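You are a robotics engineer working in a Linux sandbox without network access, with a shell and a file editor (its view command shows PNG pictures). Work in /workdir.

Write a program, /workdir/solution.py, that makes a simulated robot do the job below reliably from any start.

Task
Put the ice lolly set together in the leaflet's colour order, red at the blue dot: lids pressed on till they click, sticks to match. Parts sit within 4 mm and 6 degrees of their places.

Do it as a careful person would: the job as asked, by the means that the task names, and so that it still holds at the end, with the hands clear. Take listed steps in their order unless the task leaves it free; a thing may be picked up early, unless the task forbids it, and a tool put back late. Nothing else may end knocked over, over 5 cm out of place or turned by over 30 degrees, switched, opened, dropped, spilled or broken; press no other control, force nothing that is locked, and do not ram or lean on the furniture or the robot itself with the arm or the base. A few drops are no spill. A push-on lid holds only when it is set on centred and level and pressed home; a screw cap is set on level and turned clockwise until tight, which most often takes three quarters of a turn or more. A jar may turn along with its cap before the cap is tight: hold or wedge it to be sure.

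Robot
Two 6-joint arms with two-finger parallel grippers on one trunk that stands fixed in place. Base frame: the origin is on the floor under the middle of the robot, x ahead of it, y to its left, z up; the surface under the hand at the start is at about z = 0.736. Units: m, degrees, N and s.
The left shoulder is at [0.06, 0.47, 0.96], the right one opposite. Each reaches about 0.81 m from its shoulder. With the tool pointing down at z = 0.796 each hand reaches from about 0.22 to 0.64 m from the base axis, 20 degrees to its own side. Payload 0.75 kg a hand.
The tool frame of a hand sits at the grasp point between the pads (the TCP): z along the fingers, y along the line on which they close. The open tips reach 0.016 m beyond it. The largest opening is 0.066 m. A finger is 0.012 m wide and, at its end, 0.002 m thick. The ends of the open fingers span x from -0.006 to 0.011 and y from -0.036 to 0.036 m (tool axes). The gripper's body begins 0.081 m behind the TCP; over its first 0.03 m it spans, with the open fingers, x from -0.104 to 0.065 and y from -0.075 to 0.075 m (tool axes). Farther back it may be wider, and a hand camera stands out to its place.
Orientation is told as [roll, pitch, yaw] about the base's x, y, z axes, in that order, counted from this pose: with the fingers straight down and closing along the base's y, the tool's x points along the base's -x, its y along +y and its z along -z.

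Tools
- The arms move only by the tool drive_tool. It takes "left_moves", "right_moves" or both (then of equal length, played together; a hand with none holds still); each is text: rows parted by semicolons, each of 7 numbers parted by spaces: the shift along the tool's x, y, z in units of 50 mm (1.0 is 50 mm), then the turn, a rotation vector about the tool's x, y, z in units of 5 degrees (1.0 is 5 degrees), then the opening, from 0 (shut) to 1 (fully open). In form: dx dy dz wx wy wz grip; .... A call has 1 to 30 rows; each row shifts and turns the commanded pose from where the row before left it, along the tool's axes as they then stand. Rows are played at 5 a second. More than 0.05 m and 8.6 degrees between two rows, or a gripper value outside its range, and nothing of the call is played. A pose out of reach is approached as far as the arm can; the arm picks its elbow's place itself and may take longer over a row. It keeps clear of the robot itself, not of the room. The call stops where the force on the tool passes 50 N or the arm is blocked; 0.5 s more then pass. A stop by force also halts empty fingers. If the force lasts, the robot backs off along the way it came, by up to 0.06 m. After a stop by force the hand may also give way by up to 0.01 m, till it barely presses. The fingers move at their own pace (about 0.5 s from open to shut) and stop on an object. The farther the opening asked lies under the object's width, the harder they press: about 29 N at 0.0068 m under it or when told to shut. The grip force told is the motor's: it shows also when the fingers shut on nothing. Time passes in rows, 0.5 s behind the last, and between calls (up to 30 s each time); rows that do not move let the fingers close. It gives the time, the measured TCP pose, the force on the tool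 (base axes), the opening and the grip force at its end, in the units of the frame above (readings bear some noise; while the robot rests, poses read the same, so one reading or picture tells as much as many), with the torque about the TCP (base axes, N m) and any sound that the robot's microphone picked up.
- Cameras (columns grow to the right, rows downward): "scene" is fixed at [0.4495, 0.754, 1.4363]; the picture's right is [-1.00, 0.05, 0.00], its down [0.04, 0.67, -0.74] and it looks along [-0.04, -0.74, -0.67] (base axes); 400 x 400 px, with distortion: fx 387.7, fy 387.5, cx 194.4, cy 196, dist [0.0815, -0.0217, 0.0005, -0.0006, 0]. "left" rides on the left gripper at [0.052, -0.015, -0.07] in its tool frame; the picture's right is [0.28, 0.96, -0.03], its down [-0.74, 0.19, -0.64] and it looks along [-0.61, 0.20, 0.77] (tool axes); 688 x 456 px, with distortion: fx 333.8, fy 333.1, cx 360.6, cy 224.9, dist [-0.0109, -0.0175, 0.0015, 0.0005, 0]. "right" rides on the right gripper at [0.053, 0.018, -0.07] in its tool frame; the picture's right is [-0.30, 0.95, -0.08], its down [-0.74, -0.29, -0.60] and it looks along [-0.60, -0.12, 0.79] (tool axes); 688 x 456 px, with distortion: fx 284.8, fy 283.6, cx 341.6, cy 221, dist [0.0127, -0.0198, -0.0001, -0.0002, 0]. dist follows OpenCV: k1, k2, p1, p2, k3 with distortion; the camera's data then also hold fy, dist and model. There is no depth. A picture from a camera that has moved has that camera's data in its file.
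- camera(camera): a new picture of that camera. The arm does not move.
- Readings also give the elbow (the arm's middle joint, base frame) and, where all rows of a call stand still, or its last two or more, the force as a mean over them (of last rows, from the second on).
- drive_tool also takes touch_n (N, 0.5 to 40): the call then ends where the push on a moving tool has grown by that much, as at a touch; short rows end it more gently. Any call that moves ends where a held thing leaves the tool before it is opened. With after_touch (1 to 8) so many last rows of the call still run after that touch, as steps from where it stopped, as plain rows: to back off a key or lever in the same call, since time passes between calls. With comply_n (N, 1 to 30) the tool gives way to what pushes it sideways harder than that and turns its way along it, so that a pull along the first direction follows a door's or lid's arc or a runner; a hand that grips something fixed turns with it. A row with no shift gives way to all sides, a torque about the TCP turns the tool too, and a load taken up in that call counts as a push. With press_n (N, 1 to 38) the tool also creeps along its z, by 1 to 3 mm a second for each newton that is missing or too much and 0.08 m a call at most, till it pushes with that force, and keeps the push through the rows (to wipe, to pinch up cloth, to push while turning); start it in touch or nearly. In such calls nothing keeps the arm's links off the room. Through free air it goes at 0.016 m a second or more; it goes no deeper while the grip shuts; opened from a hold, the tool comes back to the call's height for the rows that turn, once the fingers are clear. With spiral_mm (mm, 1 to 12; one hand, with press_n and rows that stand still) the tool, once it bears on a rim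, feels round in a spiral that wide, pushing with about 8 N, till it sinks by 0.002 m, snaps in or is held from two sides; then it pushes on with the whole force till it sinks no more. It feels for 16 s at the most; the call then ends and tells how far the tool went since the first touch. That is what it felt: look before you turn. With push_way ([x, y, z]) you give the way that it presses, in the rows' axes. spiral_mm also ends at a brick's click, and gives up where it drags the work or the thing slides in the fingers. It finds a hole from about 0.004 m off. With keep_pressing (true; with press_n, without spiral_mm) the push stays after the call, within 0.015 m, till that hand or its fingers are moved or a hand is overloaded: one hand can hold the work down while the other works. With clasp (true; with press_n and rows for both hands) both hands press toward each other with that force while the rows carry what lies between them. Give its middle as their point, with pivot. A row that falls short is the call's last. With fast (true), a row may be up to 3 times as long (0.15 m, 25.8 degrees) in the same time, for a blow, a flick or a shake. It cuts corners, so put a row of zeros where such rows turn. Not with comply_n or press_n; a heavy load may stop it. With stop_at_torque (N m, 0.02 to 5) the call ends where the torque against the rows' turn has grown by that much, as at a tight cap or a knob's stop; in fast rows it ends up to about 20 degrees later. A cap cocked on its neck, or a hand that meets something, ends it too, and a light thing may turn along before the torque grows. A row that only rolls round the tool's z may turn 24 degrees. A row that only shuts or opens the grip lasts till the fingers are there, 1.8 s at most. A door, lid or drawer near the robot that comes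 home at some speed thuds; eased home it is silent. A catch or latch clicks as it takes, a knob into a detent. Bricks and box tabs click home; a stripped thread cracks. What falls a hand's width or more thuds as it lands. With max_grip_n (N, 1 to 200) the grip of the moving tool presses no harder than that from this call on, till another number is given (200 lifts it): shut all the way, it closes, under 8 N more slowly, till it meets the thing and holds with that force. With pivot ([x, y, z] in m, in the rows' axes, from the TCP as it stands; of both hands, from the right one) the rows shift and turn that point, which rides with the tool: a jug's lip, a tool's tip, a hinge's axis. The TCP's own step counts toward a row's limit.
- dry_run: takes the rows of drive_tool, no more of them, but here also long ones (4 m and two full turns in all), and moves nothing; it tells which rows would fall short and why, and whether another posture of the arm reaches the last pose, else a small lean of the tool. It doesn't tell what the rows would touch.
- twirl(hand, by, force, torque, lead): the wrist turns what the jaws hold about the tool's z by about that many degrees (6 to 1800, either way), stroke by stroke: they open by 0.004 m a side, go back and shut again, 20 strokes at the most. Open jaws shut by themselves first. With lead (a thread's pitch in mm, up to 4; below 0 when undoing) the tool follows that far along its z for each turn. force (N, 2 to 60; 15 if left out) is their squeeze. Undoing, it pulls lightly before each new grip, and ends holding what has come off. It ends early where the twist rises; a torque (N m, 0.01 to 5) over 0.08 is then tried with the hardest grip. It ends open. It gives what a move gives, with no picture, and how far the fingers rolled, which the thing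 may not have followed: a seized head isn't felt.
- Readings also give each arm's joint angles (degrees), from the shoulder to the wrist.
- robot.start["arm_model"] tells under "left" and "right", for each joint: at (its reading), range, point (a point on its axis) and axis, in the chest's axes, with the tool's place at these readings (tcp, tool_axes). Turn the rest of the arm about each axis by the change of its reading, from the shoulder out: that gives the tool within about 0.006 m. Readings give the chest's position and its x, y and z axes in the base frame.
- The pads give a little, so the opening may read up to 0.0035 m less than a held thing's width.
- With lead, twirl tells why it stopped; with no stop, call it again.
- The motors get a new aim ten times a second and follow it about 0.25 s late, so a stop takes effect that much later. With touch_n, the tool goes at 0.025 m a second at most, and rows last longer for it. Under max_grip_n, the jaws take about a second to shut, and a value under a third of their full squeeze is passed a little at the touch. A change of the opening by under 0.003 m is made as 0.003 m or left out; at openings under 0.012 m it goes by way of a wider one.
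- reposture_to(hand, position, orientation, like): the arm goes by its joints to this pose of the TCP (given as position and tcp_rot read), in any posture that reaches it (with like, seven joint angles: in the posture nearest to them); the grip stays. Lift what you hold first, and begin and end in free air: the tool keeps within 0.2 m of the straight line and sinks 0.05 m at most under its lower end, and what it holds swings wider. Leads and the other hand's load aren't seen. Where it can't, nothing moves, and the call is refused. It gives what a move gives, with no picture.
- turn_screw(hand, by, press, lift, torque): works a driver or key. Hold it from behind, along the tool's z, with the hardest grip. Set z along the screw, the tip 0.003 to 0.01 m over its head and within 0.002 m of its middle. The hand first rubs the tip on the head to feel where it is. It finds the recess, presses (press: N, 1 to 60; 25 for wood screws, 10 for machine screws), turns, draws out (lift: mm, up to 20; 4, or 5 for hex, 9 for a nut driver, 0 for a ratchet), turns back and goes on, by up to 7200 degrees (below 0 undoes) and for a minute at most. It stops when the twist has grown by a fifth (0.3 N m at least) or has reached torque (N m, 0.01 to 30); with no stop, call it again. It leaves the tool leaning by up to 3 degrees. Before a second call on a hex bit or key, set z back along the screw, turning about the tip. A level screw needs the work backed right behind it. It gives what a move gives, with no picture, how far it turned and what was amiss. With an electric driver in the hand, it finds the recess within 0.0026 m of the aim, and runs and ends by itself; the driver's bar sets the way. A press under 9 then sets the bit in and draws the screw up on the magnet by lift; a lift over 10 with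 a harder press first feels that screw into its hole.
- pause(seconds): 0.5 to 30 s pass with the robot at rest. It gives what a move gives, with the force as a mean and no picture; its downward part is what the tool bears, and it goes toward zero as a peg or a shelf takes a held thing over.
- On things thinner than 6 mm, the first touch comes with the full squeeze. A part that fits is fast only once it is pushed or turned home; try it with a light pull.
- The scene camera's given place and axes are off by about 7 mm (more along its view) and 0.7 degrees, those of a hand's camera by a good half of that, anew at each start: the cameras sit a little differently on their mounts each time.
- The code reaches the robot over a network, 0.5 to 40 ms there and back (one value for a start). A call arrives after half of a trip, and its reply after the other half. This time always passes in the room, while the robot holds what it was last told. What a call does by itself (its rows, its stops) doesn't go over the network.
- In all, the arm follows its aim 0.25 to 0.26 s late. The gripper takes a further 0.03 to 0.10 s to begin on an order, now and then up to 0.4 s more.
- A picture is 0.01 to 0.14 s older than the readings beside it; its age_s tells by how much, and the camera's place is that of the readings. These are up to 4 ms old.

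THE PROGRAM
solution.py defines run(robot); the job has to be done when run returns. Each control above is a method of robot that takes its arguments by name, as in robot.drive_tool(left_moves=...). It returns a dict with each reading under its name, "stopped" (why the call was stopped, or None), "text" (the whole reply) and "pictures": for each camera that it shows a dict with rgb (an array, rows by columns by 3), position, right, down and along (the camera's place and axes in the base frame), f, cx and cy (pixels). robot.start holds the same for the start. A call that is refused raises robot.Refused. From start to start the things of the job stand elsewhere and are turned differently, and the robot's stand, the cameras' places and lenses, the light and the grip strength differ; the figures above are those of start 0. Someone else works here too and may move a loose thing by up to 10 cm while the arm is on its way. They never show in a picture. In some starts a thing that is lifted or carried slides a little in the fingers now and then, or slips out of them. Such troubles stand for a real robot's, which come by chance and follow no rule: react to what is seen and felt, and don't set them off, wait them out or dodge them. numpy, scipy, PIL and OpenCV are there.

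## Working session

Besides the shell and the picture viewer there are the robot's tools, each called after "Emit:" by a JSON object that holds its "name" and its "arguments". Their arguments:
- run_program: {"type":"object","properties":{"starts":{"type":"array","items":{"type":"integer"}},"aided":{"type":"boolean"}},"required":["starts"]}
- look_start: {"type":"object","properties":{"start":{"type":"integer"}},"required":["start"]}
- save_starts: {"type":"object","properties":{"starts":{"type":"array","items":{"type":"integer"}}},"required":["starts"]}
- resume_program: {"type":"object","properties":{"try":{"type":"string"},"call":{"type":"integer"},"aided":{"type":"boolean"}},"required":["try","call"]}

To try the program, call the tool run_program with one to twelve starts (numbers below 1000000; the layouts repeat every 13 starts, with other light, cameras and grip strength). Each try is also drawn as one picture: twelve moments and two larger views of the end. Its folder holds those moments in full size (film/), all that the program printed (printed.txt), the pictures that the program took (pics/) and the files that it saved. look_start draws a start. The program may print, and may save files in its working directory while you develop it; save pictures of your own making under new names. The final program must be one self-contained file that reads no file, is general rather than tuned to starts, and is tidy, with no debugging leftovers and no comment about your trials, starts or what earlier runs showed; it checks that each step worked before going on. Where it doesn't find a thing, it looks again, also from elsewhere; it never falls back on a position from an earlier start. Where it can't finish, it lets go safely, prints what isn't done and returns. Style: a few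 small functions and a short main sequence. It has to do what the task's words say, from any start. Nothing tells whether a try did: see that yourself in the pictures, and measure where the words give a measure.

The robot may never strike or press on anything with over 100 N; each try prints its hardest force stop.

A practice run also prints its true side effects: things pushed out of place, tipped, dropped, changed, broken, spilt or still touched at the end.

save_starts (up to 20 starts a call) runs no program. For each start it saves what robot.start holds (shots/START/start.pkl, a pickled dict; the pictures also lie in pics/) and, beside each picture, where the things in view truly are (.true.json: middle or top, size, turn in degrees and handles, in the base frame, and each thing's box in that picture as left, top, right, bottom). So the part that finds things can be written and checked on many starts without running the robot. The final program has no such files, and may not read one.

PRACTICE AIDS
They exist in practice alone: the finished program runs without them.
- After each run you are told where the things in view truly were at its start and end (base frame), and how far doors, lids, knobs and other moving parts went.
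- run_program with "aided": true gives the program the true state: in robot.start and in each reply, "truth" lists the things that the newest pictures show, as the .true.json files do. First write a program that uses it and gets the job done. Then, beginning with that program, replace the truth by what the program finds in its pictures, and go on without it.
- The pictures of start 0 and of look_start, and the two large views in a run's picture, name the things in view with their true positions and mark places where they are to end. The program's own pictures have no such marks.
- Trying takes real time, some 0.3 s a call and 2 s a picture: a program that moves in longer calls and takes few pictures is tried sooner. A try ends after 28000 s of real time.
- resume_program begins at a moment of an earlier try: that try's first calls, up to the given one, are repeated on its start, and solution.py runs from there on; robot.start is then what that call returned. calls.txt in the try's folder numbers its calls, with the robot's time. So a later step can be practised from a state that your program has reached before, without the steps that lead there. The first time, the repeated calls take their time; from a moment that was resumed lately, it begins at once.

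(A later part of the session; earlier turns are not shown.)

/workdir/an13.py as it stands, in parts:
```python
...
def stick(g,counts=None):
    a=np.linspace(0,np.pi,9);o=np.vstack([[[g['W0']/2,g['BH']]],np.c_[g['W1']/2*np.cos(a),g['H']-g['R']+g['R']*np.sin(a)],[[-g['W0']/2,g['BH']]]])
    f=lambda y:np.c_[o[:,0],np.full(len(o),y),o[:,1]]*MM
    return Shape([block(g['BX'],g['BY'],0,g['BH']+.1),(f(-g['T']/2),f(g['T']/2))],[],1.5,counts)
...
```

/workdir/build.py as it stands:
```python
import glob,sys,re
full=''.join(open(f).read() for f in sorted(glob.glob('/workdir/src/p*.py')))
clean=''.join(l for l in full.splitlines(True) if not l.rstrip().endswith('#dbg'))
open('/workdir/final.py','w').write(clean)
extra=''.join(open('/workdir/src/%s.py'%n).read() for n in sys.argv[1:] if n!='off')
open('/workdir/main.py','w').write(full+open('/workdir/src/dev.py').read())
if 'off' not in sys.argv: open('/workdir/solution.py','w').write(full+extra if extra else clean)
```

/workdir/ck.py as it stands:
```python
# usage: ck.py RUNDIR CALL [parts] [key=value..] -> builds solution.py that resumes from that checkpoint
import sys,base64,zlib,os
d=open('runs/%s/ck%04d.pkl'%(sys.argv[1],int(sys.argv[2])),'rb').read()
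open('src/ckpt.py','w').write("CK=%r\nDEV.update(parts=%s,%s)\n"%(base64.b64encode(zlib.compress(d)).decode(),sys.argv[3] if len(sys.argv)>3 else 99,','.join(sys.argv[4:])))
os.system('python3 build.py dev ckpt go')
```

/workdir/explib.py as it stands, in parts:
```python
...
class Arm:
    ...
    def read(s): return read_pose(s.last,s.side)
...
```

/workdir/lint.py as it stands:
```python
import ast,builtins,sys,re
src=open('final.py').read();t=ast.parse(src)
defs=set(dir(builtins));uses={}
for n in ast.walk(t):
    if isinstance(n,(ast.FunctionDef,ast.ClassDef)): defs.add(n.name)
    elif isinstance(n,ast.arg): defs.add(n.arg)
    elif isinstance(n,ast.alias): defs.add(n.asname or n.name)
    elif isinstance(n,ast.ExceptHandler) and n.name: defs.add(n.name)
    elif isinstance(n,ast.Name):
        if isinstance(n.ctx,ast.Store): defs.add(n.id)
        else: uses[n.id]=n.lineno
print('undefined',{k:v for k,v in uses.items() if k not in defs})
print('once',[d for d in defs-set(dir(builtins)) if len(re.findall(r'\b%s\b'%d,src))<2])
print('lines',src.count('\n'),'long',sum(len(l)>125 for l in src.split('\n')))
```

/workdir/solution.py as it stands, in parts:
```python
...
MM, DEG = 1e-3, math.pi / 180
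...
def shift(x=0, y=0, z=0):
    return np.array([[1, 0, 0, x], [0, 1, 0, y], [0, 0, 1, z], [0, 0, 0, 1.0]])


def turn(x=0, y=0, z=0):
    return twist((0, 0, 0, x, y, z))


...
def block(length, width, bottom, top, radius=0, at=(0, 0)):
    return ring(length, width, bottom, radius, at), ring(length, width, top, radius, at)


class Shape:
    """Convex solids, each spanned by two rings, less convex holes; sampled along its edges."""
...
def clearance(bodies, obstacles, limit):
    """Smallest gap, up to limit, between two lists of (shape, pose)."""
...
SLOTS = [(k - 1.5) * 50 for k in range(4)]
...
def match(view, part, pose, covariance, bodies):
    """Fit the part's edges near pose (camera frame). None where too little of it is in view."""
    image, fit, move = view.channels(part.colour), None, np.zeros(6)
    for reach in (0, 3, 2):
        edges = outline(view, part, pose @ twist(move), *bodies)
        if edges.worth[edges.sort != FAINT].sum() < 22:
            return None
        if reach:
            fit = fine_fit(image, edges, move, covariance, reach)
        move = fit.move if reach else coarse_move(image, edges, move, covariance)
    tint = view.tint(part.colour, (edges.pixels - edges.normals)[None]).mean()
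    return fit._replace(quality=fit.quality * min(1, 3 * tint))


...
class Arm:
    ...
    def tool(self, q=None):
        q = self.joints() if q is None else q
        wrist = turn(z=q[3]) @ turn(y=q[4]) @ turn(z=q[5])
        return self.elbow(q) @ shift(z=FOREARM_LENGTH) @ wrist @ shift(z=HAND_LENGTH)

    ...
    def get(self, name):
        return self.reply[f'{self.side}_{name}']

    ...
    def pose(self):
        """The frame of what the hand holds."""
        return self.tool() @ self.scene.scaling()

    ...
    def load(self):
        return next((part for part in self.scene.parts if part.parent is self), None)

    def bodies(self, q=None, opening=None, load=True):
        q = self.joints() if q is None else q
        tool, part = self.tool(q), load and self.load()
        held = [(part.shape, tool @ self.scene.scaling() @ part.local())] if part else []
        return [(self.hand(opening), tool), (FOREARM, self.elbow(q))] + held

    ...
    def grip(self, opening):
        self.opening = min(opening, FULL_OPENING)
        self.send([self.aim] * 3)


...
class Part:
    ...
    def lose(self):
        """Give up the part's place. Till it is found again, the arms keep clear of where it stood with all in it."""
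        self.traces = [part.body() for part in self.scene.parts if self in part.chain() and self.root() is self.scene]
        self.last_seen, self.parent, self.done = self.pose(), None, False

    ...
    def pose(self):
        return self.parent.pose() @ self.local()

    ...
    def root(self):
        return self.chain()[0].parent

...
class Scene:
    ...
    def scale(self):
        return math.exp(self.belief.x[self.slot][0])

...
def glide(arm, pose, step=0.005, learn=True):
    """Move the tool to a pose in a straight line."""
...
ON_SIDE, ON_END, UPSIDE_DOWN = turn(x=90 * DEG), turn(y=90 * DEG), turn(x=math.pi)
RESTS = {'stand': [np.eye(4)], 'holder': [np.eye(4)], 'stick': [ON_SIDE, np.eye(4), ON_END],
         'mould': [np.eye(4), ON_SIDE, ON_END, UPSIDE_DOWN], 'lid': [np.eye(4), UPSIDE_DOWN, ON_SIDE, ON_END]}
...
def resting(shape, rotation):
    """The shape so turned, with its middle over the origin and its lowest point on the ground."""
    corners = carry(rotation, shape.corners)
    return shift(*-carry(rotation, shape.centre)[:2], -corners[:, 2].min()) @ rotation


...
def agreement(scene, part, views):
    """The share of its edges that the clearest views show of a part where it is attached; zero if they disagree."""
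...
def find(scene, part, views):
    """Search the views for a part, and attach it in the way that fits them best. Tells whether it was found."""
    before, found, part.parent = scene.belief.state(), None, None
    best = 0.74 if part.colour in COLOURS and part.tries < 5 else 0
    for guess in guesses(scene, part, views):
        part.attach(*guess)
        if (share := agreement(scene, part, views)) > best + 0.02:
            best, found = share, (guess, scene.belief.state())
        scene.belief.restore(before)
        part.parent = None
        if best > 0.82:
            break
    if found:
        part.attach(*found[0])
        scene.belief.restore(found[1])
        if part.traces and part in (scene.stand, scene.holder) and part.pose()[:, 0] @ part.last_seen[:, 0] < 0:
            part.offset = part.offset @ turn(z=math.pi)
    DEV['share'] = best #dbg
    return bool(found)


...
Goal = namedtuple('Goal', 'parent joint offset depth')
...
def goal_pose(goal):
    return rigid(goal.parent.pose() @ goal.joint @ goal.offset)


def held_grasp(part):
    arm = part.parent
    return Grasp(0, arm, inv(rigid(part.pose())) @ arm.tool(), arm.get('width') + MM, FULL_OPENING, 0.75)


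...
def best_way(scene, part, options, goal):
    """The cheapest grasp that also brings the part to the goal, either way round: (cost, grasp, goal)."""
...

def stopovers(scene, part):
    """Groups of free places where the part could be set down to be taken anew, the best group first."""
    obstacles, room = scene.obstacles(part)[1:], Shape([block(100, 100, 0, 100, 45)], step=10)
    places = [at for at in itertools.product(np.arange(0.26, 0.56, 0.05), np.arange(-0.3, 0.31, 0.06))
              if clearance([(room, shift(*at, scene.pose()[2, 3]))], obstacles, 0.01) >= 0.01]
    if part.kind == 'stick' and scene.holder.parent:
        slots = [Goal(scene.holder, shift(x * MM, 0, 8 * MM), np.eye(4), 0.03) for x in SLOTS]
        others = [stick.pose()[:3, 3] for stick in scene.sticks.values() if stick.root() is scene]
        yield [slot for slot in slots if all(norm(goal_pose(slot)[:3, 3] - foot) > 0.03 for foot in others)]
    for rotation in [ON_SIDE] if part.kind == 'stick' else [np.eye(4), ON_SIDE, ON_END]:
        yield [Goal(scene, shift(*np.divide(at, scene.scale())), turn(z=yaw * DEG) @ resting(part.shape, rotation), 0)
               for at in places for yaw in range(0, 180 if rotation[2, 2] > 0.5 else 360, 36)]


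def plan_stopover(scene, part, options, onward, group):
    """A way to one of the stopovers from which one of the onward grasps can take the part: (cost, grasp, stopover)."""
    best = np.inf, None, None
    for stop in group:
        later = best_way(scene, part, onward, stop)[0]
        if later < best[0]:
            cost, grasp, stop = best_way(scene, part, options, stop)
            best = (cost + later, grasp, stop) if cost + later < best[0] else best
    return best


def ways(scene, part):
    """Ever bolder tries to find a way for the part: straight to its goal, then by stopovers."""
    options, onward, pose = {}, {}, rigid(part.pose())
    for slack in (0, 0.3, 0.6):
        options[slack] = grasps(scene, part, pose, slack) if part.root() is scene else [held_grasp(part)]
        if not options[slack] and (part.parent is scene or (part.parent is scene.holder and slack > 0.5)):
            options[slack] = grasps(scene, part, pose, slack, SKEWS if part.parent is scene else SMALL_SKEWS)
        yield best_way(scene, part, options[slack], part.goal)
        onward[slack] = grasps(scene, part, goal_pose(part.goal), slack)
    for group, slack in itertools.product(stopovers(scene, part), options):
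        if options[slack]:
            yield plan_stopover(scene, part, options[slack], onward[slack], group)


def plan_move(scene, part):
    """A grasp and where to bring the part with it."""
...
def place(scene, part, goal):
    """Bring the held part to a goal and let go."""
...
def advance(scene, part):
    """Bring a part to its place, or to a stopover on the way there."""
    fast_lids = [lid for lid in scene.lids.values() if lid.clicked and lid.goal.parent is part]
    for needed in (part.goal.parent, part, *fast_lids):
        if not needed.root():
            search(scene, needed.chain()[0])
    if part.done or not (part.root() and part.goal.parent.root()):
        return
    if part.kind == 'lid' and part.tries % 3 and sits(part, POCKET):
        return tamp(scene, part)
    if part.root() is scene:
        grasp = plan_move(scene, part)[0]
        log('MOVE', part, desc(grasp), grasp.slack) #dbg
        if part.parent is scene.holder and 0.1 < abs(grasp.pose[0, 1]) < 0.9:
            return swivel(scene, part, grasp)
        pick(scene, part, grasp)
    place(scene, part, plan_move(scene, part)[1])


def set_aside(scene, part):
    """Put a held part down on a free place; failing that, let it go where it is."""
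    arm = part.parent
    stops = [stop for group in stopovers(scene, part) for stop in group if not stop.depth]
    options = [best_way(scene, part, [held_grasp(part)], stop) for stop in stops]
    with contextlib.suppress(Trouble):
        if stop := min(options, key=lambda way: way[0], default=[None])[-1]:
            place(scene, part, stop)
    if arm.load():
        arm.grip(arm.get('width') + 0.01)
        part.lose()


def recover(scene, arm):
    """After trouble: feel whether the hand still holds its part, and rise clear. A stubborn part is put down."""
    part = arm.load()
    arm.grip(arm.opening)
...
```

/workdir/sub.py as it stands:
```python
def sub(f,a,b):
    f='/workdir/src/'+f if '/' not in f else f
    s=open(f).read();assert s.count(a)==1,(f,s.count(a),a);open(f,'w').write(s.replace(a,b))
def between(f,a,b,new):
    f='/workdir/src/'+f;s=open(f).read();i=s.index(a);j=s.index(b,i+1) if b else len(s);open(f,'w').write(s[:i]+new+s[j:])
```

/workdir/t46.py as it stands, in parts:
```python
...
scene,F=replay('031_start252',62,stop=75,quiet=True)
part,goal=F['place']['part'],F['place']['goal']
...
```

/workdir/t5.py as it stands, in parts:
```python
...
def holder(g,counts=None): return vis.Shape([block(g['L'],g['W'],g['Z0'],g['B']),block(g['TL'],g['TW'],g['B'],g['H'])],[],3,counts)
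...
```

Emit:
{"name": "run_program", "arguments": {"starts": [295,296,298,299,300,301,302,303,304,305,306,307]}}

```text
start 295: the program ran to its end; ended at 1039 s after 852 calls; force stops 0; side effects: none; picture: runs/043_start295/film.png
truly, at the start (base frame, m): lolly stand middle [0.44, 0.054, 0.769], turned 92.0 degrees; lolly mould middle [0.372, 0.316, 0.787], turned -179.0 degrees; red lolly stick middle [0.569, 0.046, 0.807], turned -100.0 degrees; lolly mould middle [0.336, 0.173, 0.787], turned -57.0 degrees; yellow lolly stick middle [0.551, -0.054, 0.807], turned -100.0 degrees; lolly mould middle [0.505, 0.263, 0.787], turned 132.0 degrees; green lolly stick middle [0.581, 0.096, 0.807], turned -100.0 degrees; lolly mould middle [0.527, 0.16, 0.787], turned -24.0 degrees; blue lolly stick middle [0.563, -0.005, 0.807], turned -100.0 degrees; red drip lid middle [0.372, -0.176, 0.752], turned 164.0 degrees; yellow drip lid middle [0.57, -0.146, 0.752], turned 88.0 degrees; green drip lid middle [0.568, -0.348, 0.752], turned 159.0 degrees; blue drip lid middle [0.467, -0.14, 0.752], turned 164.0 degrees; stick holder middle [0.566, 0.021, 0.763], turned -100.0 degrees; leaflet middle [0.775, 0.094, 0.879], turned -83.0 degrees
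truly, at the end (base frame, m): lolly stand middle [0.438, 0.06, 0.769], turned 92.0 degrees; lolly mould middle [0.434, 0.167, 0.792], turned 92.0 degrees; red lolly stick middle [0.441, -0.048, 0.828], turned -89.0 degrees; lolly mould middle [0.439, 0.024, 0.792], turned -88.0 degrees; yellow lolly stick middle [0.439, 0.024, 0.828], turned -89.0 degrees; lolly mould middle [0.436, 0.095, 0.792], turned 92.0 degrees; green lolly stick middle [0.436, 0.095, 0.828], turned -89.0 degrees; lolly mould middle [0.441, -0.048, 0.792], turned -88.0 degrees; blue lolly stick middle [0.434, 0.167, 0.828], turned -89.0 degrees; red drip lid middle [0.441, -0.048, 0.839], turned -90.0 degrees; yellow drip lid middle [0.439, 0.024, 0.839], turned 92.0 degrees; green drip lid middle [0.436, 0.095, 0.839], turned -88.0 degrees; blue drip lid middle [0.434, 0.167, 0.839], turned 92.0 degrees
The lolly set is put together.

start 296: the program ran to its end; ended at 970 s after 746 calls; force stops 0; side effects: none; picture: runs/043_start296/film.png
truly, at the start (base frame, m): lolly stand middle [0.393, -0.071, 0.768], turned -82.0 degrees; lolly mould middle [0.377, 0.194, 0.785], turned -65.0 degrees; red lolly stick middle [0.596, 0.039, 0.805], turned -93.0 degrees; lolly mould middle [0.42, 0.403, 0.785], turned 101.0 degrees; yellow lolly stick middle [0.59, -0.062, 0.805], turned -93.0 degrees; lolly mould middle [0.498, 0.167, 0.785], turned 27.0 degrees; green lolly stick middle [0.596, -0.012, 0.805], turned -93.0 degrees; lolly mould middle [0.502, 0.278, 0.785], turned 127.0 degrees; blue lolly stick middle [0.586, 0.087, 0.805], turned -91.0 degrees; red drip lid middle [0.352, -0.345, 0.751], turned -13.0 degrees; yellow drip lid middle [0.593,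 -0.157, 0.751], turned -30.0 degrees; green drip lid middle [0.674, -0.287, 0.751], turned 53.0 degrees; blue drip lid middle [0.542, -0.297, 0.751], turned -163.0 degrees; stick holder middle [0.596, 0.014, 0.762], turned -93.0 degrees
truly, at the end (base frame, m): lolly stand middle [0.387, -0.076, 0.768], turned -82.0 degrees; lolly mould middle [0.382, -0.042, 0.79], turned -82.0 degrees; red lolly stick middle [0.372, 0.03, 0.825], turned -81.0 degrees; lolly mould middle [0.401, -0.181, 0.79], turned -82.0 degrees; yellow lolly stick middle [0.382, -0.042, 0.825], turned -83.0 degrees; lolly mould middle [0.392, -0.111, 0.79], turned -82.0 degrees; green lolly stick middle [0.393, -0.111, 0.825], turned -80.0 degrees; blue lolly stick middle [0.401, -0.181, 0.825], turned -84.0 degrees; red drip lid middle [0.372, 0.029, 0.836], turned 99.0 degrees; yellow drip lid middle [0.382, -0.042, 0.836], turned -83.0 degrees; green drip lid middle [0.392, -0.111, 0.836], turned 99.0 degrees; blue drip lid middle [0.401, -0.181, 0.836], turned -84.0 degrees
red lid: the red lid is not where it was
The lolly set is put together.

start 298: the program ran to its end; ended at 911 s after 696 calls; force stops 0; side effects: none; picture: runs/043_start298/film.png
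truly, at the start (base frame, m): lolly stand middle [0.371, 0.028, 0.762], turned -13.0 degrees; lolly mould middle [0.612, 0.436, 0.779], turned 60.0 degrees; red lolly stick middle [0.573, 0.093, 0.798], turned 91.0 degrees; lolly mould middle [0.439, 0.215, 0.779], turned 13.0 degrees; yellow lolly stick middle [0.573, 0.044, 0.798], turned -89.0 degrees; lolly mould middle [0.491, 0.188, 0.779], turned -99.0 degrees; green lolly stick middle [0.571, 0.193, 0.798], turned -89.0 degrees; lolly mould middle [0.507, 0.332, 0.779], turned -150.0 degrees; blue lolly stick middle [0.569, 0.143, 0.798], turned 91.0 degrees; red drip lid middle [0.535, -0.14, 0.745], turned 174.0 degrees; yellow drip lid middle [0.555, -0.074, 0.745], turned 169.0 degrees; green drip lid middle [0.5, -0.236, 0.745], turned 67.0 degrees; blue drip lid middle [0.394, -0.202, 0.745], turned -171.0 degrees; stick holder middle [0.571, 0.118, 0.756], turned -89.0 degrees
truly, at the end (base frame, m): lolly stand middle [0.365, 0.03, 0.762], turned -13.0 degrees; lolly mould middle [0.331, 0.037, 0.784], turned -13.0 degrees; red lolly stick middle [0.263, 0.053, 0.818], turned -12.0 degrees; lolly mould middle [0.399, 0.022, 0.784], turned -12.0 degrees; yellow lolly stick middle [0.331, 0.037, 0.818], turned 168.0 degrees; lolly mould middle [0.263, 0.052, 0.784], turned 167.0 degrees; green lolly stick middle [0.399, 0.023, 0.818], turned 167.0 degrees; lolly mould middle [0.467, 0.007, 0.784], turned 167.0 degrees; blue lolly stick middle [0.468, 0.007, 0.818], turned 168.0 degrees; red drip lid middle [0.263, 0.052, 0.829], turned 168.0 degrees; yellow drip lid middle [0.331, 0.037, 0.829], turned 168.0 degrees; green drip lid middle [0.399, 0.022, 0.829], turned -12.0 degrees; blue drip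 lid middle [0.467, 0.007, 0.829], turned 168.0 degrees
The lolly set is put together.

start 299: the program ran to its end; ended at 869 s after 702 calls; force stops 0; side effects: none; picture: runs/043_start299/film.png
truly, at the start (base frame, m): lolly stand middle [0.361, 0.069, 0.763], turned -76.0 degrees; lolly mould middle [0.496, 0.402, 0.782], turned -5.0 degrees; red lolly stick middle [0.548, 0.163, 0.802], turned -91.0 degrees; lolly mould middle [0.576, 0.262, 0.782], turned 148.0 degrees; yellow lolly stick middle [0.546, 0.057, 0.802], turned -91.0 degrees; lolly mould middle [0.395, 0.359, 0.782], turned -9.0 degrees; green lolly stick middle [0.545, 0.004, 0.802], turned -91.0 degrees; lolly mould middle [0.481, 0.313, 0.782], turned 172.0 degrees; blue lolly stick middle [0.547, 0.11, 0.802], turned -91.0 degrees; red drip lid middle [0.505, -0.21, 0.745], turned 46.0 degrees; yellow drip lid middle [0.301, -0.084, 0.745], turned -168.0 degrees; green drip lid middle [0.376, -0.219, 0.745], turned -9.0 degrees; blue drip lid middle [0.556, -0.083, 0.745], turned 3.0 degrees; stick holder middle [0.545, 0.083, 0.757], turned -91.0 degrees
truly, at the end (base frame, m): lolly stand middle [0.36, 0.069, 0.763], turned -76.0 degrees; lolly mould middle [0.368, 0.032, 0.787], turned -76.0 degrees; red lolly stick middle [0.333, 0.177, 0.824], turned -75.0 degrees; lolly mould middle [0.386, -0.04, 0.787], turned 104.0 degrees; yellow lolly stick middle [0.351, 0.106, 0.824], turned -78.0 degrees; lolly mould middle [0.351, 0.105, 0.787], turned -76.0 degrees; green lolly stick middle [0.368, 0.031, 0.824], turned -77.0 degrees; lolly mould middle [0.333, 0.177, 0.787], turned 103.0 degrees; blue lolly stick middle [0.387, -0.039, 0.824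], turned -75.0 degrees; red drip lid middle [0.333, 0.177, 0.835], turned 105.0 degrees; yellow drip lid middle [0.351, 0.105, 0.835], turned 103.0 degrees; green drip lid middle [0.368, 0.032, 0.835], turned 104.0 degrees; blue drip lid middle [0.386, -0.04, 0.835], turned 105.0 degrees
The lolly set is put together.

start 300: the program ran to its end; ended at 1112 s after 847 calls; force stops 0; side effects: none; picture: runs/043_start300/film.png
truly, at the start (base frame, m): lolly stand middle [0.393, -0.069, 0.758], turned -38.0 degrees; lolly mould middle [0.477, 0.062, 0.775], turned 50.0 degrees; red lolly stick middle [0.579, -0.124, 0.794], turned -79.0 degrees; lolly mould middle [0.414, 0.159, 0.775], turned 104.0 degrees; yellow lolly stick middle [0.602, -0.22, 0.794], turned -79.0 degrees; lolly mould middle [0.584, 0.28, 0.775], turned 173.0 degrees; green lolly stick middle [0.575, -0.174, 0.794], turned -69.0 degrees; lolly mould middle [0.464, 0.301, 0.775], turned -9.0 degrees; blue lolly stick middle [0.573, -0.076, 0.794], turned -79.0 degrees; red drip lid middle [0.504, -0.349, 0.742], turned -2.0 degrees; yellow drip lid middle [0.401, -0.292, 0.742], turned -161.0 degrees; green drip lid middle [0.38, -0.39, 0.742], turned -43.0 degrees; blue drip lid middle [0.594, -0.303, 0.742], turned -177.0 degrees; stick holder middle [0.586, -0.148, 0.752], turned -79.0 degrees
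truly, at the end (base frame, m): lolly stand middle [0.382, -0.077, 0.758], turned -37.0 degrees; lolly mould middle [0.463, -0.139, 0.78], turned -37.0 degrees; red lolly stick middle [0.3, -0.015, 0.814], turned -38.0 degrees; lolly mould middle [0.3, -0.015, 0.78], turned 142.0 degrees; yellow lolly stick middle [0.356, -0.056, 0.814], turned -39.0 degrees; lolly mould middle [0.41, -0.097, 0.78], turned 142.0 degrees; green lolly stick middle [0.41, -0.097, 0.814], turned -37.0 degrees; lolly mould middle [0.356, -0.056, 0.78], turned -37.0 degrees; blue lolly stick middle [0.463, -0.138, 0.814], turned -38.0 degrees; red drip lid middle [0.3, -0.015, 0.824], turned 143.0 degrees; yellow drip lid middle [0.356, -0.056, 0.824], turned -37.0 degrees; green drip lid middle [0.41, -0.097, 0.824], turned -37.0 degrees; blue drip lid middle [0.463, -0.139, 0.824], turned 142.0 degrees
The lolly set is put together.

start 301: the program ran to its end; ended at 999 s after 790 calls; force stops 0; side effects: none; picture: runs/043_start301/film.png
truly, at the start (base frame, m): lolly stand middle [0.398, 0.048, 0.766], turned -154.0 degrees; lolly mould middle [0.489, 0.434, 0.785], turned -65.0 degrees; red lolly stick middle [0.627, 0.098, 0.805], turned -97.0 degrees; lolly mould middle [0.341, 0.274, 0.785], turned 66.0 degrees; yellow lolly stick middle [0.624, 0.045, 0.805], turned 83.0 degrees; lolly mould middle [0.411, 0.382, 0.785], turned 94.0 degrees; green lolly stick middle [0.637, 0.151, 0.805], turned -97.0 degrees; lolly mould middle [0.477, 0.335, 0.785], turned 93.0 degrees; blue lolly stick middle [0.615, -0.008, 0.805], turned 83.0 degrees; red drip lid middle [0.667, -0.314, 0.748], turned -26.0 degrees; yellow drip lid middle [0.584,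 -0.173, 0.748], turned 113.0 degrees; green drip lid middle [0.374, -0.233, 0.748], turned -152.0 degrees; blue drip lid middle [0.476, -0.276, 0.748], turned -100.0 degrees; stick holder middle [0.626, 0.072, 0.759], turned -97.0 degrees
truly, at the end (base frame, m): lolly stand middle [0.393, 0.047, 0.766], turned -154.0 degrees; lolly mould middle [0.427, 0.062, 0.79], turned 26.0 degrees; red lolly stick middle [0.494, 0.096, 0.827], turned -154.0 degrees; lolly mould middle [0.495, 0.096, 0.79], turned 26.0 degrees; yellow lolly stick middle [0.427, 0.062, 0.827], turned 27.0 degrees; lolly mould middle [0.291, -0.002, 0.79], turned 26.0 degrees; green lolly stick middle [0.36, 0.031, 0.827], turned -154.0 degrees; lolly mould middle [0.36, 0.03, 0.79], turned 25.0 degrees; blue lolly stick middle [0.291, -0.002, 0.827], turned 26.0 degrees; red drip lid middle [0.495, 0.096, 0.838], turned 26.0 degrees; yellow drip lid middle [0.427, 0.062, 0.838], turned 27.0 degrees; green drip lid middle [0.36, 0.03, 0.838], turned -154.0 degrees; blue drip lid middle [0.291, -0.002, 0.838], turned -154.0 degrees
The lolly set is put together.

start 302: the program ran to its end; ended at 1175 s after 915 calls; force stops 0; side effects: none; picture: runs/043_start302/film.png
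truly, at the start (base frame, m): lolly stand middle [0.339, -0.087, 0.771], turned 86.0 degrees; lolly mould middle [0.5, 0.235, 0.787], turned 114.0 degrees; red lolly stick middle [0.576, 0.025, 0.806], turned -105.0 degrees; lolly mould middle [0.457, 0.305, 0.787], turned -40.0 degrees; yellow lolly stick middle [0.553, -0.069, 0.806], turned -105.0 degrees; lolly mould middle [0.661, 0.168, 0.787], turned -165.0 degrees; green lolly stick middle [0.591, 0.07, 0.806], turned -105.0 degrees; lolly mould middle [0.688, 0.291, 0.787], turned 35.0 degrees; blue lolly stick middle [0.566, -0.023, 0.806], turned -105.0 degrees; red drip lid middle [0.605, -0.257, 0.755], turned 154.0 degrees; yellow drip lid middle [0.429, -0.375, 0.755], turned -103.0 degrees; green drip lid middle [0.527, -0.295, 0.755], turned -168.0 degrees; blue drip lid middle [0.477, -0.202, 0.755], turned -110.0 degrees; stick holder middle [0.571, 0.001, 0.765], turned -105.0 degrees
truly, at the end (base frame, m): lolly stand middle [0.332, -0.08, 0.771], turned 85.0 degrees; lolly mould middle [0.339, 0.02, 0.792], turned 85.0 degrees; red lolly stick middle [0.323, -0.182, 0.826], turned -94.0 degrees; lolly mould middle [0.335, -0.046, 0.792], turned -95.0 degrees; yellow lolly stick middle [0.329, -0.114, 0.826], turned -93.0 degrees; lolly mould middle [0.329, -0.114, 0.792], turned 85.0 degrees; green lolly stick middle [0.334, -0.046, 0.826], turned -94.0 degrees; lolly mould middle [0.323, -0.182, 0.792], turned -95.0 degrees; blue lolly stick middle [0.339, 0.02, 0.826], turned -94.0 degrees; red drip lid middle [0.323, -0.182, 0.836], turned -94.0 degrees; yellow drip lid middle [0.329, -0.114, 0.836], turned -93.0 degrees; green drip lid middle [0.335, -0.046, 0.836], turned -93.0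 degrees; blue drip lid middle [0.339, 0.02, 0.836], turned -94.0 degrees
The lolly set is put together.

start 303: the program ran to its end; ended at 1042 s after 907 calls; force stops 0; side effects: none; picture: runs/043_start303/film.png
truly, at the start (base frame, m): lolly stand middle [0.377, 0.064, 0.756], turned -89.0 degrees; lolly mould middle [0.662, 0.074, 0.773], turned -87.0 degrees; red lolly stick middle [0.542, 0.072, 0.793], turned 77.0 degrees; lolly mould middle [0.492, 0.346, 0.773], turned 164.0 degrees; yellow lolly stick middle [0.55, 0.019, 0.793], turned -99.0 degrees; lolly mould middle [0.628, 0.296, 0.773], turned -168.0 degrees; green lolly stick middle [0.575, 0.166, 0.793], turned -99.0 degrees; lolly mould middle [0.538, 0.26, 0.773], turned -157.0 degrees; blue lolly stick middle [0.564, 0.117, 0.793], turned 81.0 degrees; red drip lid middle [0.451, -0.197, 0.739], turned -111.0 degrees; yellow drip lid middle [0.568, -0.176, 0.739], turned 98.0 degrees; green drip lid middle [0.581, -0.296, 0.739], turned 41.0 degrees; blue drip lid middle [0.51, -0.092, 0.739], turned 111.0 degrees; stick holder middle [0.561, 0.093, 0.75], turned -99.0 degrees
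truly, at the end (base frame, m): lolly stand middle [0.365, 0.06, 0.756], turned -89.0 degrees; lolly mould middle [0.362, 0.164, 0.778], turned -89.0 degrees; red lolly stick middle [0.363, 0.164, 0.813], turned 90.0 degrees; lolly mould middle [0.365, 0.025, 0.778], turned 91.0 degrees; yellow lolly stick middle [0.365, 0.095, 0.813], turned -86.0 degrees; lolly mould middle [0.367, -0.045, 0.778], turned 91.0 degrees; green lolly stick middle [0.365, 0.026, 0.813], turned -88.0 degrees; lolly mould middle [0.364, 0.095, 0.778], turned 91.0 degrees; blue lolly stick middle [0.367, -0.045, 0.813], turned 92.0 degrees; red drip lid middle [0.362, 0.164, 0.823], turned -90.0 degrees; yellow drip lid middle [0.364, 0.095, 0.823], turned 93.0 degrees; green drip lid middle [0.365, 0.025, 0.823], turned 91.0 degrees; blue drip lid middle [0.367, -0.045, 0.823], turned 92.0 degrees
The lolly set is put together.

start 304: the program ran to its end; ended at 1787 s after 1038 calls; force stops 0; side effects: none; picture: runs/043_start304/film.png
truly, at the start (base frame, m): lolly stand middle [0.408, -0.062, 0.771], turned 97.0 degrees; lolly mould middle [0.38, 0.119, 0.788], turned -153.0 degrees; red lolly stick middle [0.597, -0.03, 0.807], turned 86.0 degrees; lolly mould middle [0.423, 0.259, 0.788], turned -15.0 degrees; yellow lolly stick middle [0.594, -0.08, 0.807], turned -94.0 degrees; lolly mould middle [0.526, 0.059, 0.788], turned -107.0 degrees; green lolly stick middle [0.603, 0.068, 0.807], turned -94.0 degrees; lolly mould middle [0.529, 0.186, 0.788], turned -25.0 degrees; blue lolly stick middle [0.597, 0.019, 0.807], turned 86.0 degrees; red drip lid middle [0.55, -0.143, 0.754], turned 11.0 degrees; yellow drip lid middle [0.712, -0.251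, 0.754], turned 134.0 degrees; green drip lid middle [0.298, -0.212, 0.754], turned 138.0 degrees; blue drip lid middle [0.423, -0.308, 0.754], turned 49.0 degrees; stick holder middle [0.597, -0.006, 0.765], turned -94.0 degrees
truly, at the end (base frame, m): lolly stand middle [0.401, -0.063, 0.771], turned 97.0 degrees; lolly mould middle [0.414, -0.166, 0.793], turned -83.0 degrees; red lolly stick middle [0.414, -0.166, 0.827], turned 98.0 degrees; lolly mould middle [0.397, -0.028, 0.793], turned -84.0 degrees; yellow lolly stick middle [0.406, -0.098, 0.827], turned -83.0 degrees; lolly mould middle [0.389, 0.04, 0.793], turned -84.0 degrees; green lolly stick middle [0.397, -0.028, 0.827], turned -83.0 degrees; lolly mould middle [0.406, -0.098, 0.793], turned -83.0 degrees; blue lolly stick middle [0.389, 0.04, 0.827], turned 97.0 degrees; red drip lid middle [0.414, -0.166, 0.838], turned 97.0 degrees; yellow drip lid middle [0.406, -0.098, 0.838], turned 97.0 degrees; green drip lid middle [0.397, -0.028, 0.838], turned -83.0 degrees; blue drip lid middle [0.389, 0.04, 0.838], turned 97.0 degrees
yellow lid: the right arm is not where it should be
yellow lid: there is no way to bring the yellow lid to its place
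yellow lid: there is no way to bring the yellow lid to its place
yellow lid: there is no way to bring the yellow lid to its place
The lolly set is put together.

start 305: the program ran to its end; ended at 986 s after 757 calls; force stops 0; side effects: none; picture: runs/043_start305/film.png
truly, at the start (base frame, m): lolly stand middle [0.3, 0.089, 0.763], turned -82.0 degrees; lolly mould middle [0.429, 0.297, 0.78], turned -76.0 degrees; red lolly stick middle [0.523, -0.005, 0.798], turned 125.0 degrees; lolly mould middle [0.6, 0.452, 0.78], turned -81.0 degrees; yellow lolly stick middle [0.55, -0.044, 0.798], turned -55.0 degrees; lolly mould middle [0.452, 0.38, 0.78], turned -114.0 degrees; green lolly stick middle [0.47, 0.072, 0.798], turned -55.0 degrees; lolly mould middle [0.547, 0.213, 0.78], turned 115.0 degrees; blue lolly stick middle [0.494, 0.032, 0.798], turned 125.0 degrees; red drip lid middle [0.538, -0.154, 0.748], turned 25.0 degrees; yellow drip lid middle [0.678, -0.196, 0.748], turned -34.0 degrees; green drip lid middle [0.565, -0.277, 0.748], turned -59.0 degrees; blue drip lid middle [0.468, -0.225, 0.748], turned 96.0 degrees; stick holder middle [0.509, 0.013, 0.758], turned -55.0 degrees; leaflet middle [0.76, 0.162, 0.877], turned -88.0 degrees
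truly, at the end (base frame, m): lolly stand middle [0.295, 0.096, 0.763], turned -82.0 degrees; lolly mould middle [0.3, 0.064, 0.784], turned -82.0 degrees; red lolly stick middle [0.282, 0.195, 0.817], turned 98.0 degrees; lolly mould middle [0.291, 0.129, 0.784], turned -82.0 degrees; yellow lolly stick middle [0.291, 0.129, 0.817], turned -82.0 degrees; lolly mould middle [0.281, 0.194, 0.784], turned 98.0 degrees; green lolly stick middle [0.3, 0.064, 0.817], turned -80.0 degrees; lolly mould middle [0.309, -0.001, 0.784], turned 98.0 degrees; blue lolly stick middle [0.309, -0.001, 0.817], turned 100.0 degrees; red drip lid middle [0.281, 0.194, 0.827], turned 98.0 degrees; yellow drip lid middle [0.291, 0.129, 0.827], turned 98.0 degrees; green drip lid middle [0.3, 0.064, 0.827], turned 99.0 degrees; blue drip lid middle [0.309, -0.001, 0.827], turned 99.0 degrees
The lolly set is put together.

start 306: the program ran to its end; ended at 905 s after 709 calls; force stops 0; side effects: none; picture: runs/043_start306/film.png
truly, at the start (base frame, m): lolly stand middle [0.422, 0.107, 0.76], turned -39.0 degrees; lolly mould middle [0.39, 0.314, 0.777], turned 13.0 degrees; red lolly stick middle [0.612, 0.064, 0.795], turned 100.0 degrees; lolly mould middle [0.4, 0.44, 0.777], turned -168.0 degrees; yellow lolly stick middle [0.592, 0.158, 0.795], turned 100.0 degrees; lolly mould middle [0.521, 0.294, 0.777], turned -61.0 degrees; green lolly stick middle [0.583, 0.205, 0.795], turned -78.0 degrees; lolly mould middle [0.558, 0.518, 0.777], turned -139.0 degrees; blue lolly stick middle [0.603, 0.111, 0.795], turned -80.0 degrees; red drip lid middle [0.481, -0.234, 0.744], turned -80.0 degrees; yellow drip lid middle [0.539, -0.103, 0.744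], turned -6.0 degrees; green drip lid middle [0.399, -0.066, 0.744], turned -113.0 degrees; blue drip lid middle [0.588, -0.226, 0.744], turned 59.0 degrees; stick holder middle [0.597, 0.135, 0.754], turned -80.0 degrees
truly, at the end (base frame, m): lolly stand middle [0.418, 0.113, 0.76], turned -40.0 degrees; lolly mould middle [0.34, 0.177, 0.781], turned -40.0 degrees; red lolly stick middle [0.34, 0.176, 0.815], turned -40.0 degrees; lolly mould middle [0.443, 0.091, 0.781], turned 140.0 degrees; yellow lolly stick middle [0.391, 0.134, 0.815], turned 139.0 degrees; lolly mould middle [0.391, 0.134, 0.781], turned -40.0 degrees; green lolly stick middle [0.443, 0.091, 0.815], turned -39.0 degrees; lolly mould middle [0.495, 0.049, 0.781], turned 140.0 degrees; blue lolly stick middle [0.495, 0.049, 0.815], turned -39.0 degrees; red drip lid middle [0.34, 0.177, 0.825], turned -40.0 degrees; yellow drip lid middle [0.391, 0.134, 0.825], turned -41.0 degrees; green drip lid middle [0.443, 0.091, 0.825], turned -39.0 degrees; blue drip lid middle [0.495, 0.049, 0.825], turned 141.0 degrees
The lolly set is put together.

start 307: the program ran to its end; ended at 2138 s after 1019 calls; force stops 0; side effects: none; picture: runs/043_start307/film.png
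truly, at the start (base frame, m): lolly stand middle [0.36, 0.057, 0.769], turned -47.0 degrees; lolly mould middle [0.557, 0.271, 0.787], turned 53.0 degrees; red lolly stick middle [0.596, 0.062, 0.807], turned -94.0 degrees; lolly mould middle [0.348, 0.337, 0.787], turned -33.0 degrees; yellow lolly stick middle [0.589, -0.041, 0.807], turned -94.0 degrees; lolly mould middle [0.504, 0.349, 0.787], turned -12.0 degrees; green lolly stick middle [0.6, 0.113, 0.807], turned -94.0 degrees; lolly mould middle [0.528, 0.201, 0.787], turned -133.0 degrees; blue lolly stick middle [0.593, 0.01, 0.807], turned -94.0 degrees; red drip lid middle [0.436, -0.223, 0.753], turned 149.0 degrees; yellow drip lid middle [0.653, -0.128, 0.753], turned -75.0 degrees; green drip lid middle [0.567, -0.194, 0.753], turned 35.0 degrees; blue drip lid middle [0.361, -0.276, 0.753], turned -26.0 degrees; stick holder middle [0.596, 0.036, 0.763], turned -94.0 degrees
truly, at the end (base frame, m): lolly stand middle [0.359, 0.056, 0.769], turned -47.0 degrees; lolly mould middle [0.335, 0.082, 0.793], turned -47.0 degrees; red lolly stick middle [0.285, 0.135, 0.828], turned 133.0 degrees; lolly mould middle [0.384, 0.029, 0.793], turned -47.0 degrees; yellow lolly stick middle [0.335, 0.082, 0.828], turned -46.0 degrees; lolly mould middle [0.433, -0.023, 0.793], turned -47.0 degrees; green lolly stick middle [0.384, 0.029, 0.828], turned 133.0 degrees; lolly mould middle [0.285, 0.135, 0.793], turned 133.0 degrees; red drip lid middle [0.285, 0.135, 0.839], turned 132.0 degrees; yellow drip lid middle [0.335, 0.082, 0.839], turned -47.0 degrees; green drip lid middle [0.384, 0.029, 0.839], turned 133.0 degrees; blue drip lid middle [0.433, -0.023, 0.839], turned 133.0 degrees
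blue stick: the wood holder is not to be seen
blue stick: there is no way to bring the blue stick to its place
blue stick: the blue stick was not found
blue stick: the blue stick was not found
blue stick: the blue stick was not found
Not done: blue stick
```

```bash
cd /workdir; grep -c DISPUTE runs/043_*/log.txt | sed 's/runs.043_start//; s/.log.txt//' | tr '\n' ' '; n=$(grep "MOVE blue stick" runs/043_start307/log.txt | head -1 | awk '{print substr($1,2)}'); awk -v a=$n '{n=substr($1,2)+0; if (n>=a && n<=a+110) print}' runs/043_start307/log.txt | grep -v "trim\|settle\|JUDGE\|CHECKP" | cut -c1-150 | sed -n 3,36p
```

```text
295:0 296:3 298:0 299:1 300:0 301:0 302:0 303:0 304:1 305:1 306:0 307:1 #712 MOVE blue stick le+44 0
#716   pic 716 l holder:0.82/6/137 holder:0.87/2/136 stick:0.98/1/136 stick:0.98/0/138
#718   pic 718 l holder:0.88/2/113 holder:0.87/2/112 stick:0.98/1/161 stick:0.99/0/140
#720  at grasp [ 0.21  0.21  0.22 -0.10  0.33 -0.37]
#721  width 0.0225 0.02340432148166408
#723   pic 723 l stick:0.96/1/133 stick:0.97/0/133
#723  in hand [ 0.01  0.29  1.54  0.39  0.58 -0.60]
#725  observer at 0.27, cos 0.45
#727   pic 726 l holder:- holder:- stick:0.99/0/133 stick:0.99/0/133
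#727   pic 727 r holder:0.52/0/130 holder:0.53/0/130 stick:0.97/5/119 stick:0.97/3/119
#727 TROUBLE the wood holder is not to be seen
#737 TROUBLE there is no way to bring the blue stick to its place
#741   TEXT ['heard: thud']
#744 SEARCH blue stick 0.12
#753  found wood holder on table [596.21  40.32 766.24] [-0.00 -0.00  1.00] 0.92
#753 SEARCH blue stick 0.22
#778 SEARCH blue stick inf
#813 SEARCH blue stick 0.1
#822 TROUBLE the blue stick was not found
```

```bash
cd /workdir && python3 - <<'E'
import cv2,glob,numpy as np
a=cv2.imread('runs/043_start307/o0727.jpg')
b=cv2.imread(sorted(glob.glob('runs/043_start307/film/*'))[-1]);b=cv2.resize(b,(456*b.shape[1]//b.shape[0],456))
cv2.imwrite('tmp/m.png',np.hstack([a,b]))
E
grep -E "MOVE yellow lid|SEARCH|TROUBLE|found yellow lid|TEXT" runs/043_start304/log.txt | grep -v snap | cut -c1-120 | head -20; grep -h DISPUTE runs/043_*/log.txt | sed 's/array//g' | cut -c1-130; grep -n "def set_aside" -A 14 src/p9_job.py | cut -d- -f2- | tail -14
```

```text
#64 SEARCH yellow lid 0.12
#72  found yellow lid on table [ 711.10 -248.65  755.49] [ 0.00 -0.00 -1.00] 0.78
#523 MOVE yellow lid re-133 0.6
#544 MOVE yellow lid re+41 0.3
#591 MOVE yellow lid rs+4 0
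#607 TROUBLE the right arm is not where it should be
#625 SEARCH yellow lid 0.12
#633 SEARCH yellow lid 0.22
#658  found yellow lid on table [ 558.35 -180.22  754.97] [ 0.00 -0.00 -1.00] 0.94
#658 TROUBLE there is no way to bring the yellow lid to its place
#661 SEARCH yellow lid 0.12
#668 SEARCH yellow lid 0.22
#689  found yellow lid on table [ 558.31 -180.44  754.96] [ 0.00 -0.00 -1.00] 0.94
#689 TROUBLE there is no way to bring the yellow lid to its place
#846 SEARCH yellow lid 0.12
#857 SEARCH yellow lid 0.22
#880  found yellow lid on table [ 557.26 -180.08  755.37] [ 0.00 -0.00 -1.00] 0.80
#880 TROUBLE there is no way to bring the yellow lid to its place
#897 SEARCH yellow lid 0.12
#904  found yellow lid on table [ 556.56 -178.86  755.45] [ 0.00  0.00 -1.00] 0.96
#182   DISPUTE white mould [([0.83, 0.07]), ([0.76, 0.00]), ([0.85, 0.67])] False
#279   DISPUTE yellow lid [([1.03, 0.07]), ([0.96, 0.00]), ([0.83, 0.67])] False
#689   DISPUTE yellow lid [([1.03, 0.07]), ([0.97, 0.00]), ([0.81, 0.40])] False
#90   DISPUTE white mould [([0.86, 0.07]), ([0.72, 0.19]), ([0.75, 0.42])] False
#978   DISPUTE yellow lid [([0.19, 1.02]), ([0.11, 0.95]), ([0.88, 0.01])] True
#328   DISPUTE green lid [([1.02, 0.07]), ([0.95, 0.00]), ([ 0.84, -0.07])] True
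#406   DISPUTE red lid [([1.06, 0.07]), ([0.99, 0.00]), ([0.89, 0.88])] False
    """Put a held part down on a free place; failing that, let it go where it is."""
    arm = part.parent
    stops = [stop for group in stopovers(scene, part) for stop in group if not stop.depth]
    options = [best_way(scene, part, [held_grasp(part)], stop) for stop in stops]
    with contextlib.suppress(Trouble):
        if stop := min(options, key=lambda way: way[0], default=[None])[-1]:
            place(scene, part, stop)
    if arm.load():
        arm.grip(arm.get('width') + 0.01)
        part.lose()


def recover(scene, arm):
    """After trouble: feel whether the hand still holds its part, and rise clear. A stubborn part is put down."""
```

View /workdir/tmp/m.png

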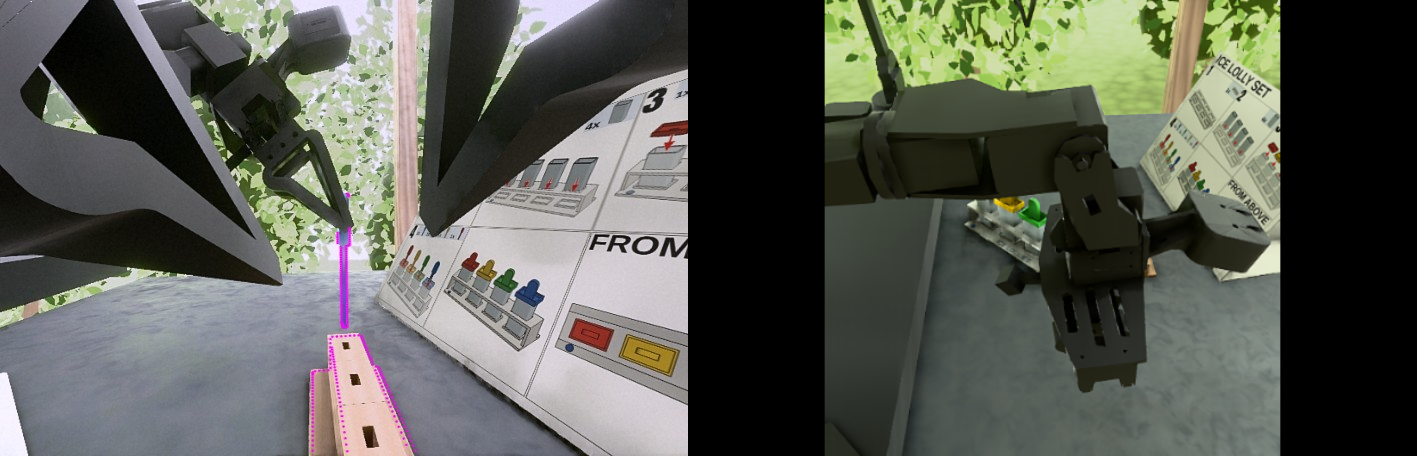

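```bash
cd /workdir && ls src && cat > e1.py <<'E'
from sub import sub, between
import glob,os
F={int(os.path.basename(f)[1]):os.path.basename(f) for f in glob.glob('src/p[0-9]*.py')}
def anysub(a,b):
    hits=[f for f in F.values() if a in open('src/'+f).read()];assert len(hits)==1,(a,hits);sub(hits[0],a,b)
anysub("min(1, 3 * tint))","min(1, 3 * tint + 0.4 * (part.colour == 'wood')))")
anysub("'stick': [ON_SIDE, np.eye(4), ON_END]","'stick': [ON_SIDE, ON_END, np.eye(4)]")
anysub("        if (share := agreement(scene, part, views)) > best + 0.02:\n",
"        unlikely = 0.07 * (part.offset[2, 2] < -0.5)\n        if (share := agreement(scene, part, views) - unlikely) > best + 0.02:\n")
f7=[f for f in F.values() if 'def stopovers' in open('src/'+f).read()][0]
between(f7,"def stopovers(","def plan_stopover",'''def free_places(scene, part, rotation):
    """Places on the table at which the part, so turned, has room all round."""
    obstacles, room = scene.obstacles(part)[1:], Shape([block(100, 100, 0, 100, 45)], step=10)
    places = [at for at in itertools.product(np.arange(0.26, 0.56, 0.05), np.arange(-0.3, 0.31, 0.06))
              if clearance([(room, shift(*at, scene.pose()[2, 3]))], obstacles, 0.01) >= 0.01]
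    return [Goal(scene, shift(*np.divide(at, scene.scale())), turn(z=yaw * DEG) @ resting(part.shape, rotation), 0)
            for at in places for yaw in range(0, 180 if rotation[2, 2] > 0.5 else 360, 36)]


def stopovers(scene, part):
    """Groups of free places where the part could be set down to be taken anew, the best group first."""
    if part.kind == 'stick' and scene.holder.parent:
        slots = [Goal(scene.holder, shift(x * MM, 0, 8 * MM), np.eye(4), 0.03) for x in SLOTS]
        others = [stick.pose()[:3, 3] for stick in scene.sticks.values() if stick.root() is scene]
        yield [slot for slot in slots if all(norm(goal_pose(slot)[:3, 3] - foot) > 0.03 for foot in others)]
    for rotation in [ON_SIDE] if part.kind == 'stick' else [np.eye(4), ON_SIDE, ON_END]:
        yield free_places(scene, part, rotation)


def way_aside(scene, part, options):
    """The easiest way to set the part down anywhere, on the best face that will do: (cost, grasp, place)."""
    for rotation in RESTS[part.kind]:
        found = [best_way(scene, part, options, stop) for stop in free_places(scene, part, rotation)]
        if any(grasp for _, grasp, _ in found):
            return min(found, key=lambda way: way[0])
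    return np.inf, None, None


''')
anysub('''            yield plan_stopover(scene, part, options[slack], onward[slack], group)
''','''            yield plan_stopover(scene, part, options[slack], onward[slack], group)
    if part.tries > 3:
        yield from (way_aside(scene, part, some) for some in options.values() if some)
''')
anysub("straight to its goal, then by stopovers.","straight to its goal, by a stopover, or just elsewhere.")
between(F[9],"def set_aside(","def recover(",'''def set_aside(scene, part):
    """Put a held part down on a free place; failing that, let it go as low as it gets."""
    arm = part.parent
    with contextlib.suppress(Trouble):
        if stop := way_aside(scene, part, [held_grasp(part)])[2]:
            place(scene, part, stop)
    if arm.load():
        with contextlib.suppress(Trouble):
            for _ in range(30):
                if clearance(arm.bodies(), scene.obstacles() + arm.other.bodies(), 0.02) >= 0.02:
                    glide(arm, shift(z=-0.012) @ arm.tool())
        arm.grip(arm.get('width') + 0.01)
        part.lose()


''')
anysub('''    for needed in (part.goal.parent, part, *fast_lids):
''','''    holder = [scene.holder] if part.kind == 'stick' and not scene.holder.tries else []
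    for needed in (part.goal.parent, part, *fast_lids, *holder):
''')
E
python3 e1.py && python3 build.py && python3 lint.py && awk 'length>120' solution.py | wc -l; ls runs/043_start307/*.pkl | tail -12 | sed 's/.*\///' | tr '\n' ' '; ls runs/043_start304/*.pkl | sed 's/.*\///' | tr '\n' ' '
```

```text
ckpt.py
dev.py
exp_fault.py
exp_lie.py
exp_noise.py
exp_press.py
exp_skew.py
exp_survey.py
exp_tray.py
go.py
p1_geom.py
p2_vision.py
p3_arm.py
p4_scene.py
p5_paths.py
p6_find.py
p7_plan.py
p8_handle.py
p9_job.py
undefined {}
once ['__str__', 'run']
lines 1728 long 0
0
ck0547.pkl ck0622.pkl ck0668.pkl ck0712.pkl ck0737.pkl ck0744.pkl ck0826.pkl ck0836.pkl ck0914.pkl ck0924.pkl ck1005.pkl log.pkl ck0072.pkl ck0118.pkl ck0179.pkl ck0219.pkl ck0281.pkl ck0432.pkl ck0478.pkl ck0523.pkl ck0544.pkl ck0591.pkl ck0625.pkl ck0661.pkl ck0692.pkl ck0741.pkl ck0808.pkl ck0846.pkl ck0883.pkl ck0897.pkl ck0928.pkl ck0978.pkl ck1023.pkl log.pkl 
```

```bash
cd /workdir && python3 ck.py 043_start307 737
```

```text
(no output)
```

Emit:
{"name": "resume_program", "arguments": {"try": "043_start307", "call": 737}}

```text
start 307: the program ran to its end; ended at 1244 s after 128 calls; force stops 0; side effects: none; picture: runs/044_start307/film.png
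truly, at the start (base frame, m): lolly stand middle [0.36, 0.057, 0.769], turned -47.0 degrees; lolly mould middle [0.557, 0.271, 0.787], turned 53.0 degrees; red lolly stick middle [0.596, 0.062, 0.807], turned -94.0 degrees; lolly mould middle [0.348, 0.337, 0.787], turned -33.0 degrees; yellow lolly stick middle [0.589, -0.041, 0.807], turned -94.0 degrees; lolly mould middle [0.504, 0.349, 0.787], turned -12.0 degrees; green lolly stick middle [0.6, 0.113, 0.807], turned -94.0 degrees; lolly mould middle [0.528, 0.201, 0.787], turned -133.0 degrees; blue lolly stick middle [0.593, 0.01, 0.807], turned -94.0 degrees; red drip lid middle [0.436, -0.223, 0.753], turned 149.0 degrees; yellow drip lid middle [0.653, -0.128, 0.753], turned -75.0 degrees; green drip lid middle [0.567, -0.194, 0.753], turned 35.0 degrees; blue drip lid middle [0.361, -0.276, 0.753], turned -26.0 degrees; stick holder middle [0.596, 0.036, 0.763], turned -94.0 degrees
truly, at the end (base frame, m): lolly stand middle [0.36, 0.055, 0.769], turned -47.0 degrees; lolly mould middle [0.335, 0.081, 0.793], turned -47.0 degrees; red lolly stick middle [0.286, 0.135, 0.828], turned 133.0 degrees; lolly mould middle [0.385, 0.029, 0.793], turned -47.0 degrees; yellow lolly stick middle [0.335, 0.081, 0.828], turned -46.0 degrees; lolly mould middle [0.434, -0.024, 0.793], turned -47.0 degrees; green lolly stick middle [0.385, 0.029, 0.828], turned 133.0 degrees; lolly mould middle [0.286, 0.134, 0.793], turned 133.0 degrees; blue lolly stick middle [0.434, -0.024, 0.828], turned -47.0 degrees; red drip lid middle [0.286, 0.134, 0.839], turned 132.0 degrees; yellow drip lid middle [0.335, 0.081, 0.839], turned -47.0 degrees; green drip lid middle [0.385, 0.029, 0.839], turned 133.0 degrees; blue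 drip lid middle [0.434, -0.024, 0.839], turned 133.0 degrees
The lolly set is put together.
```

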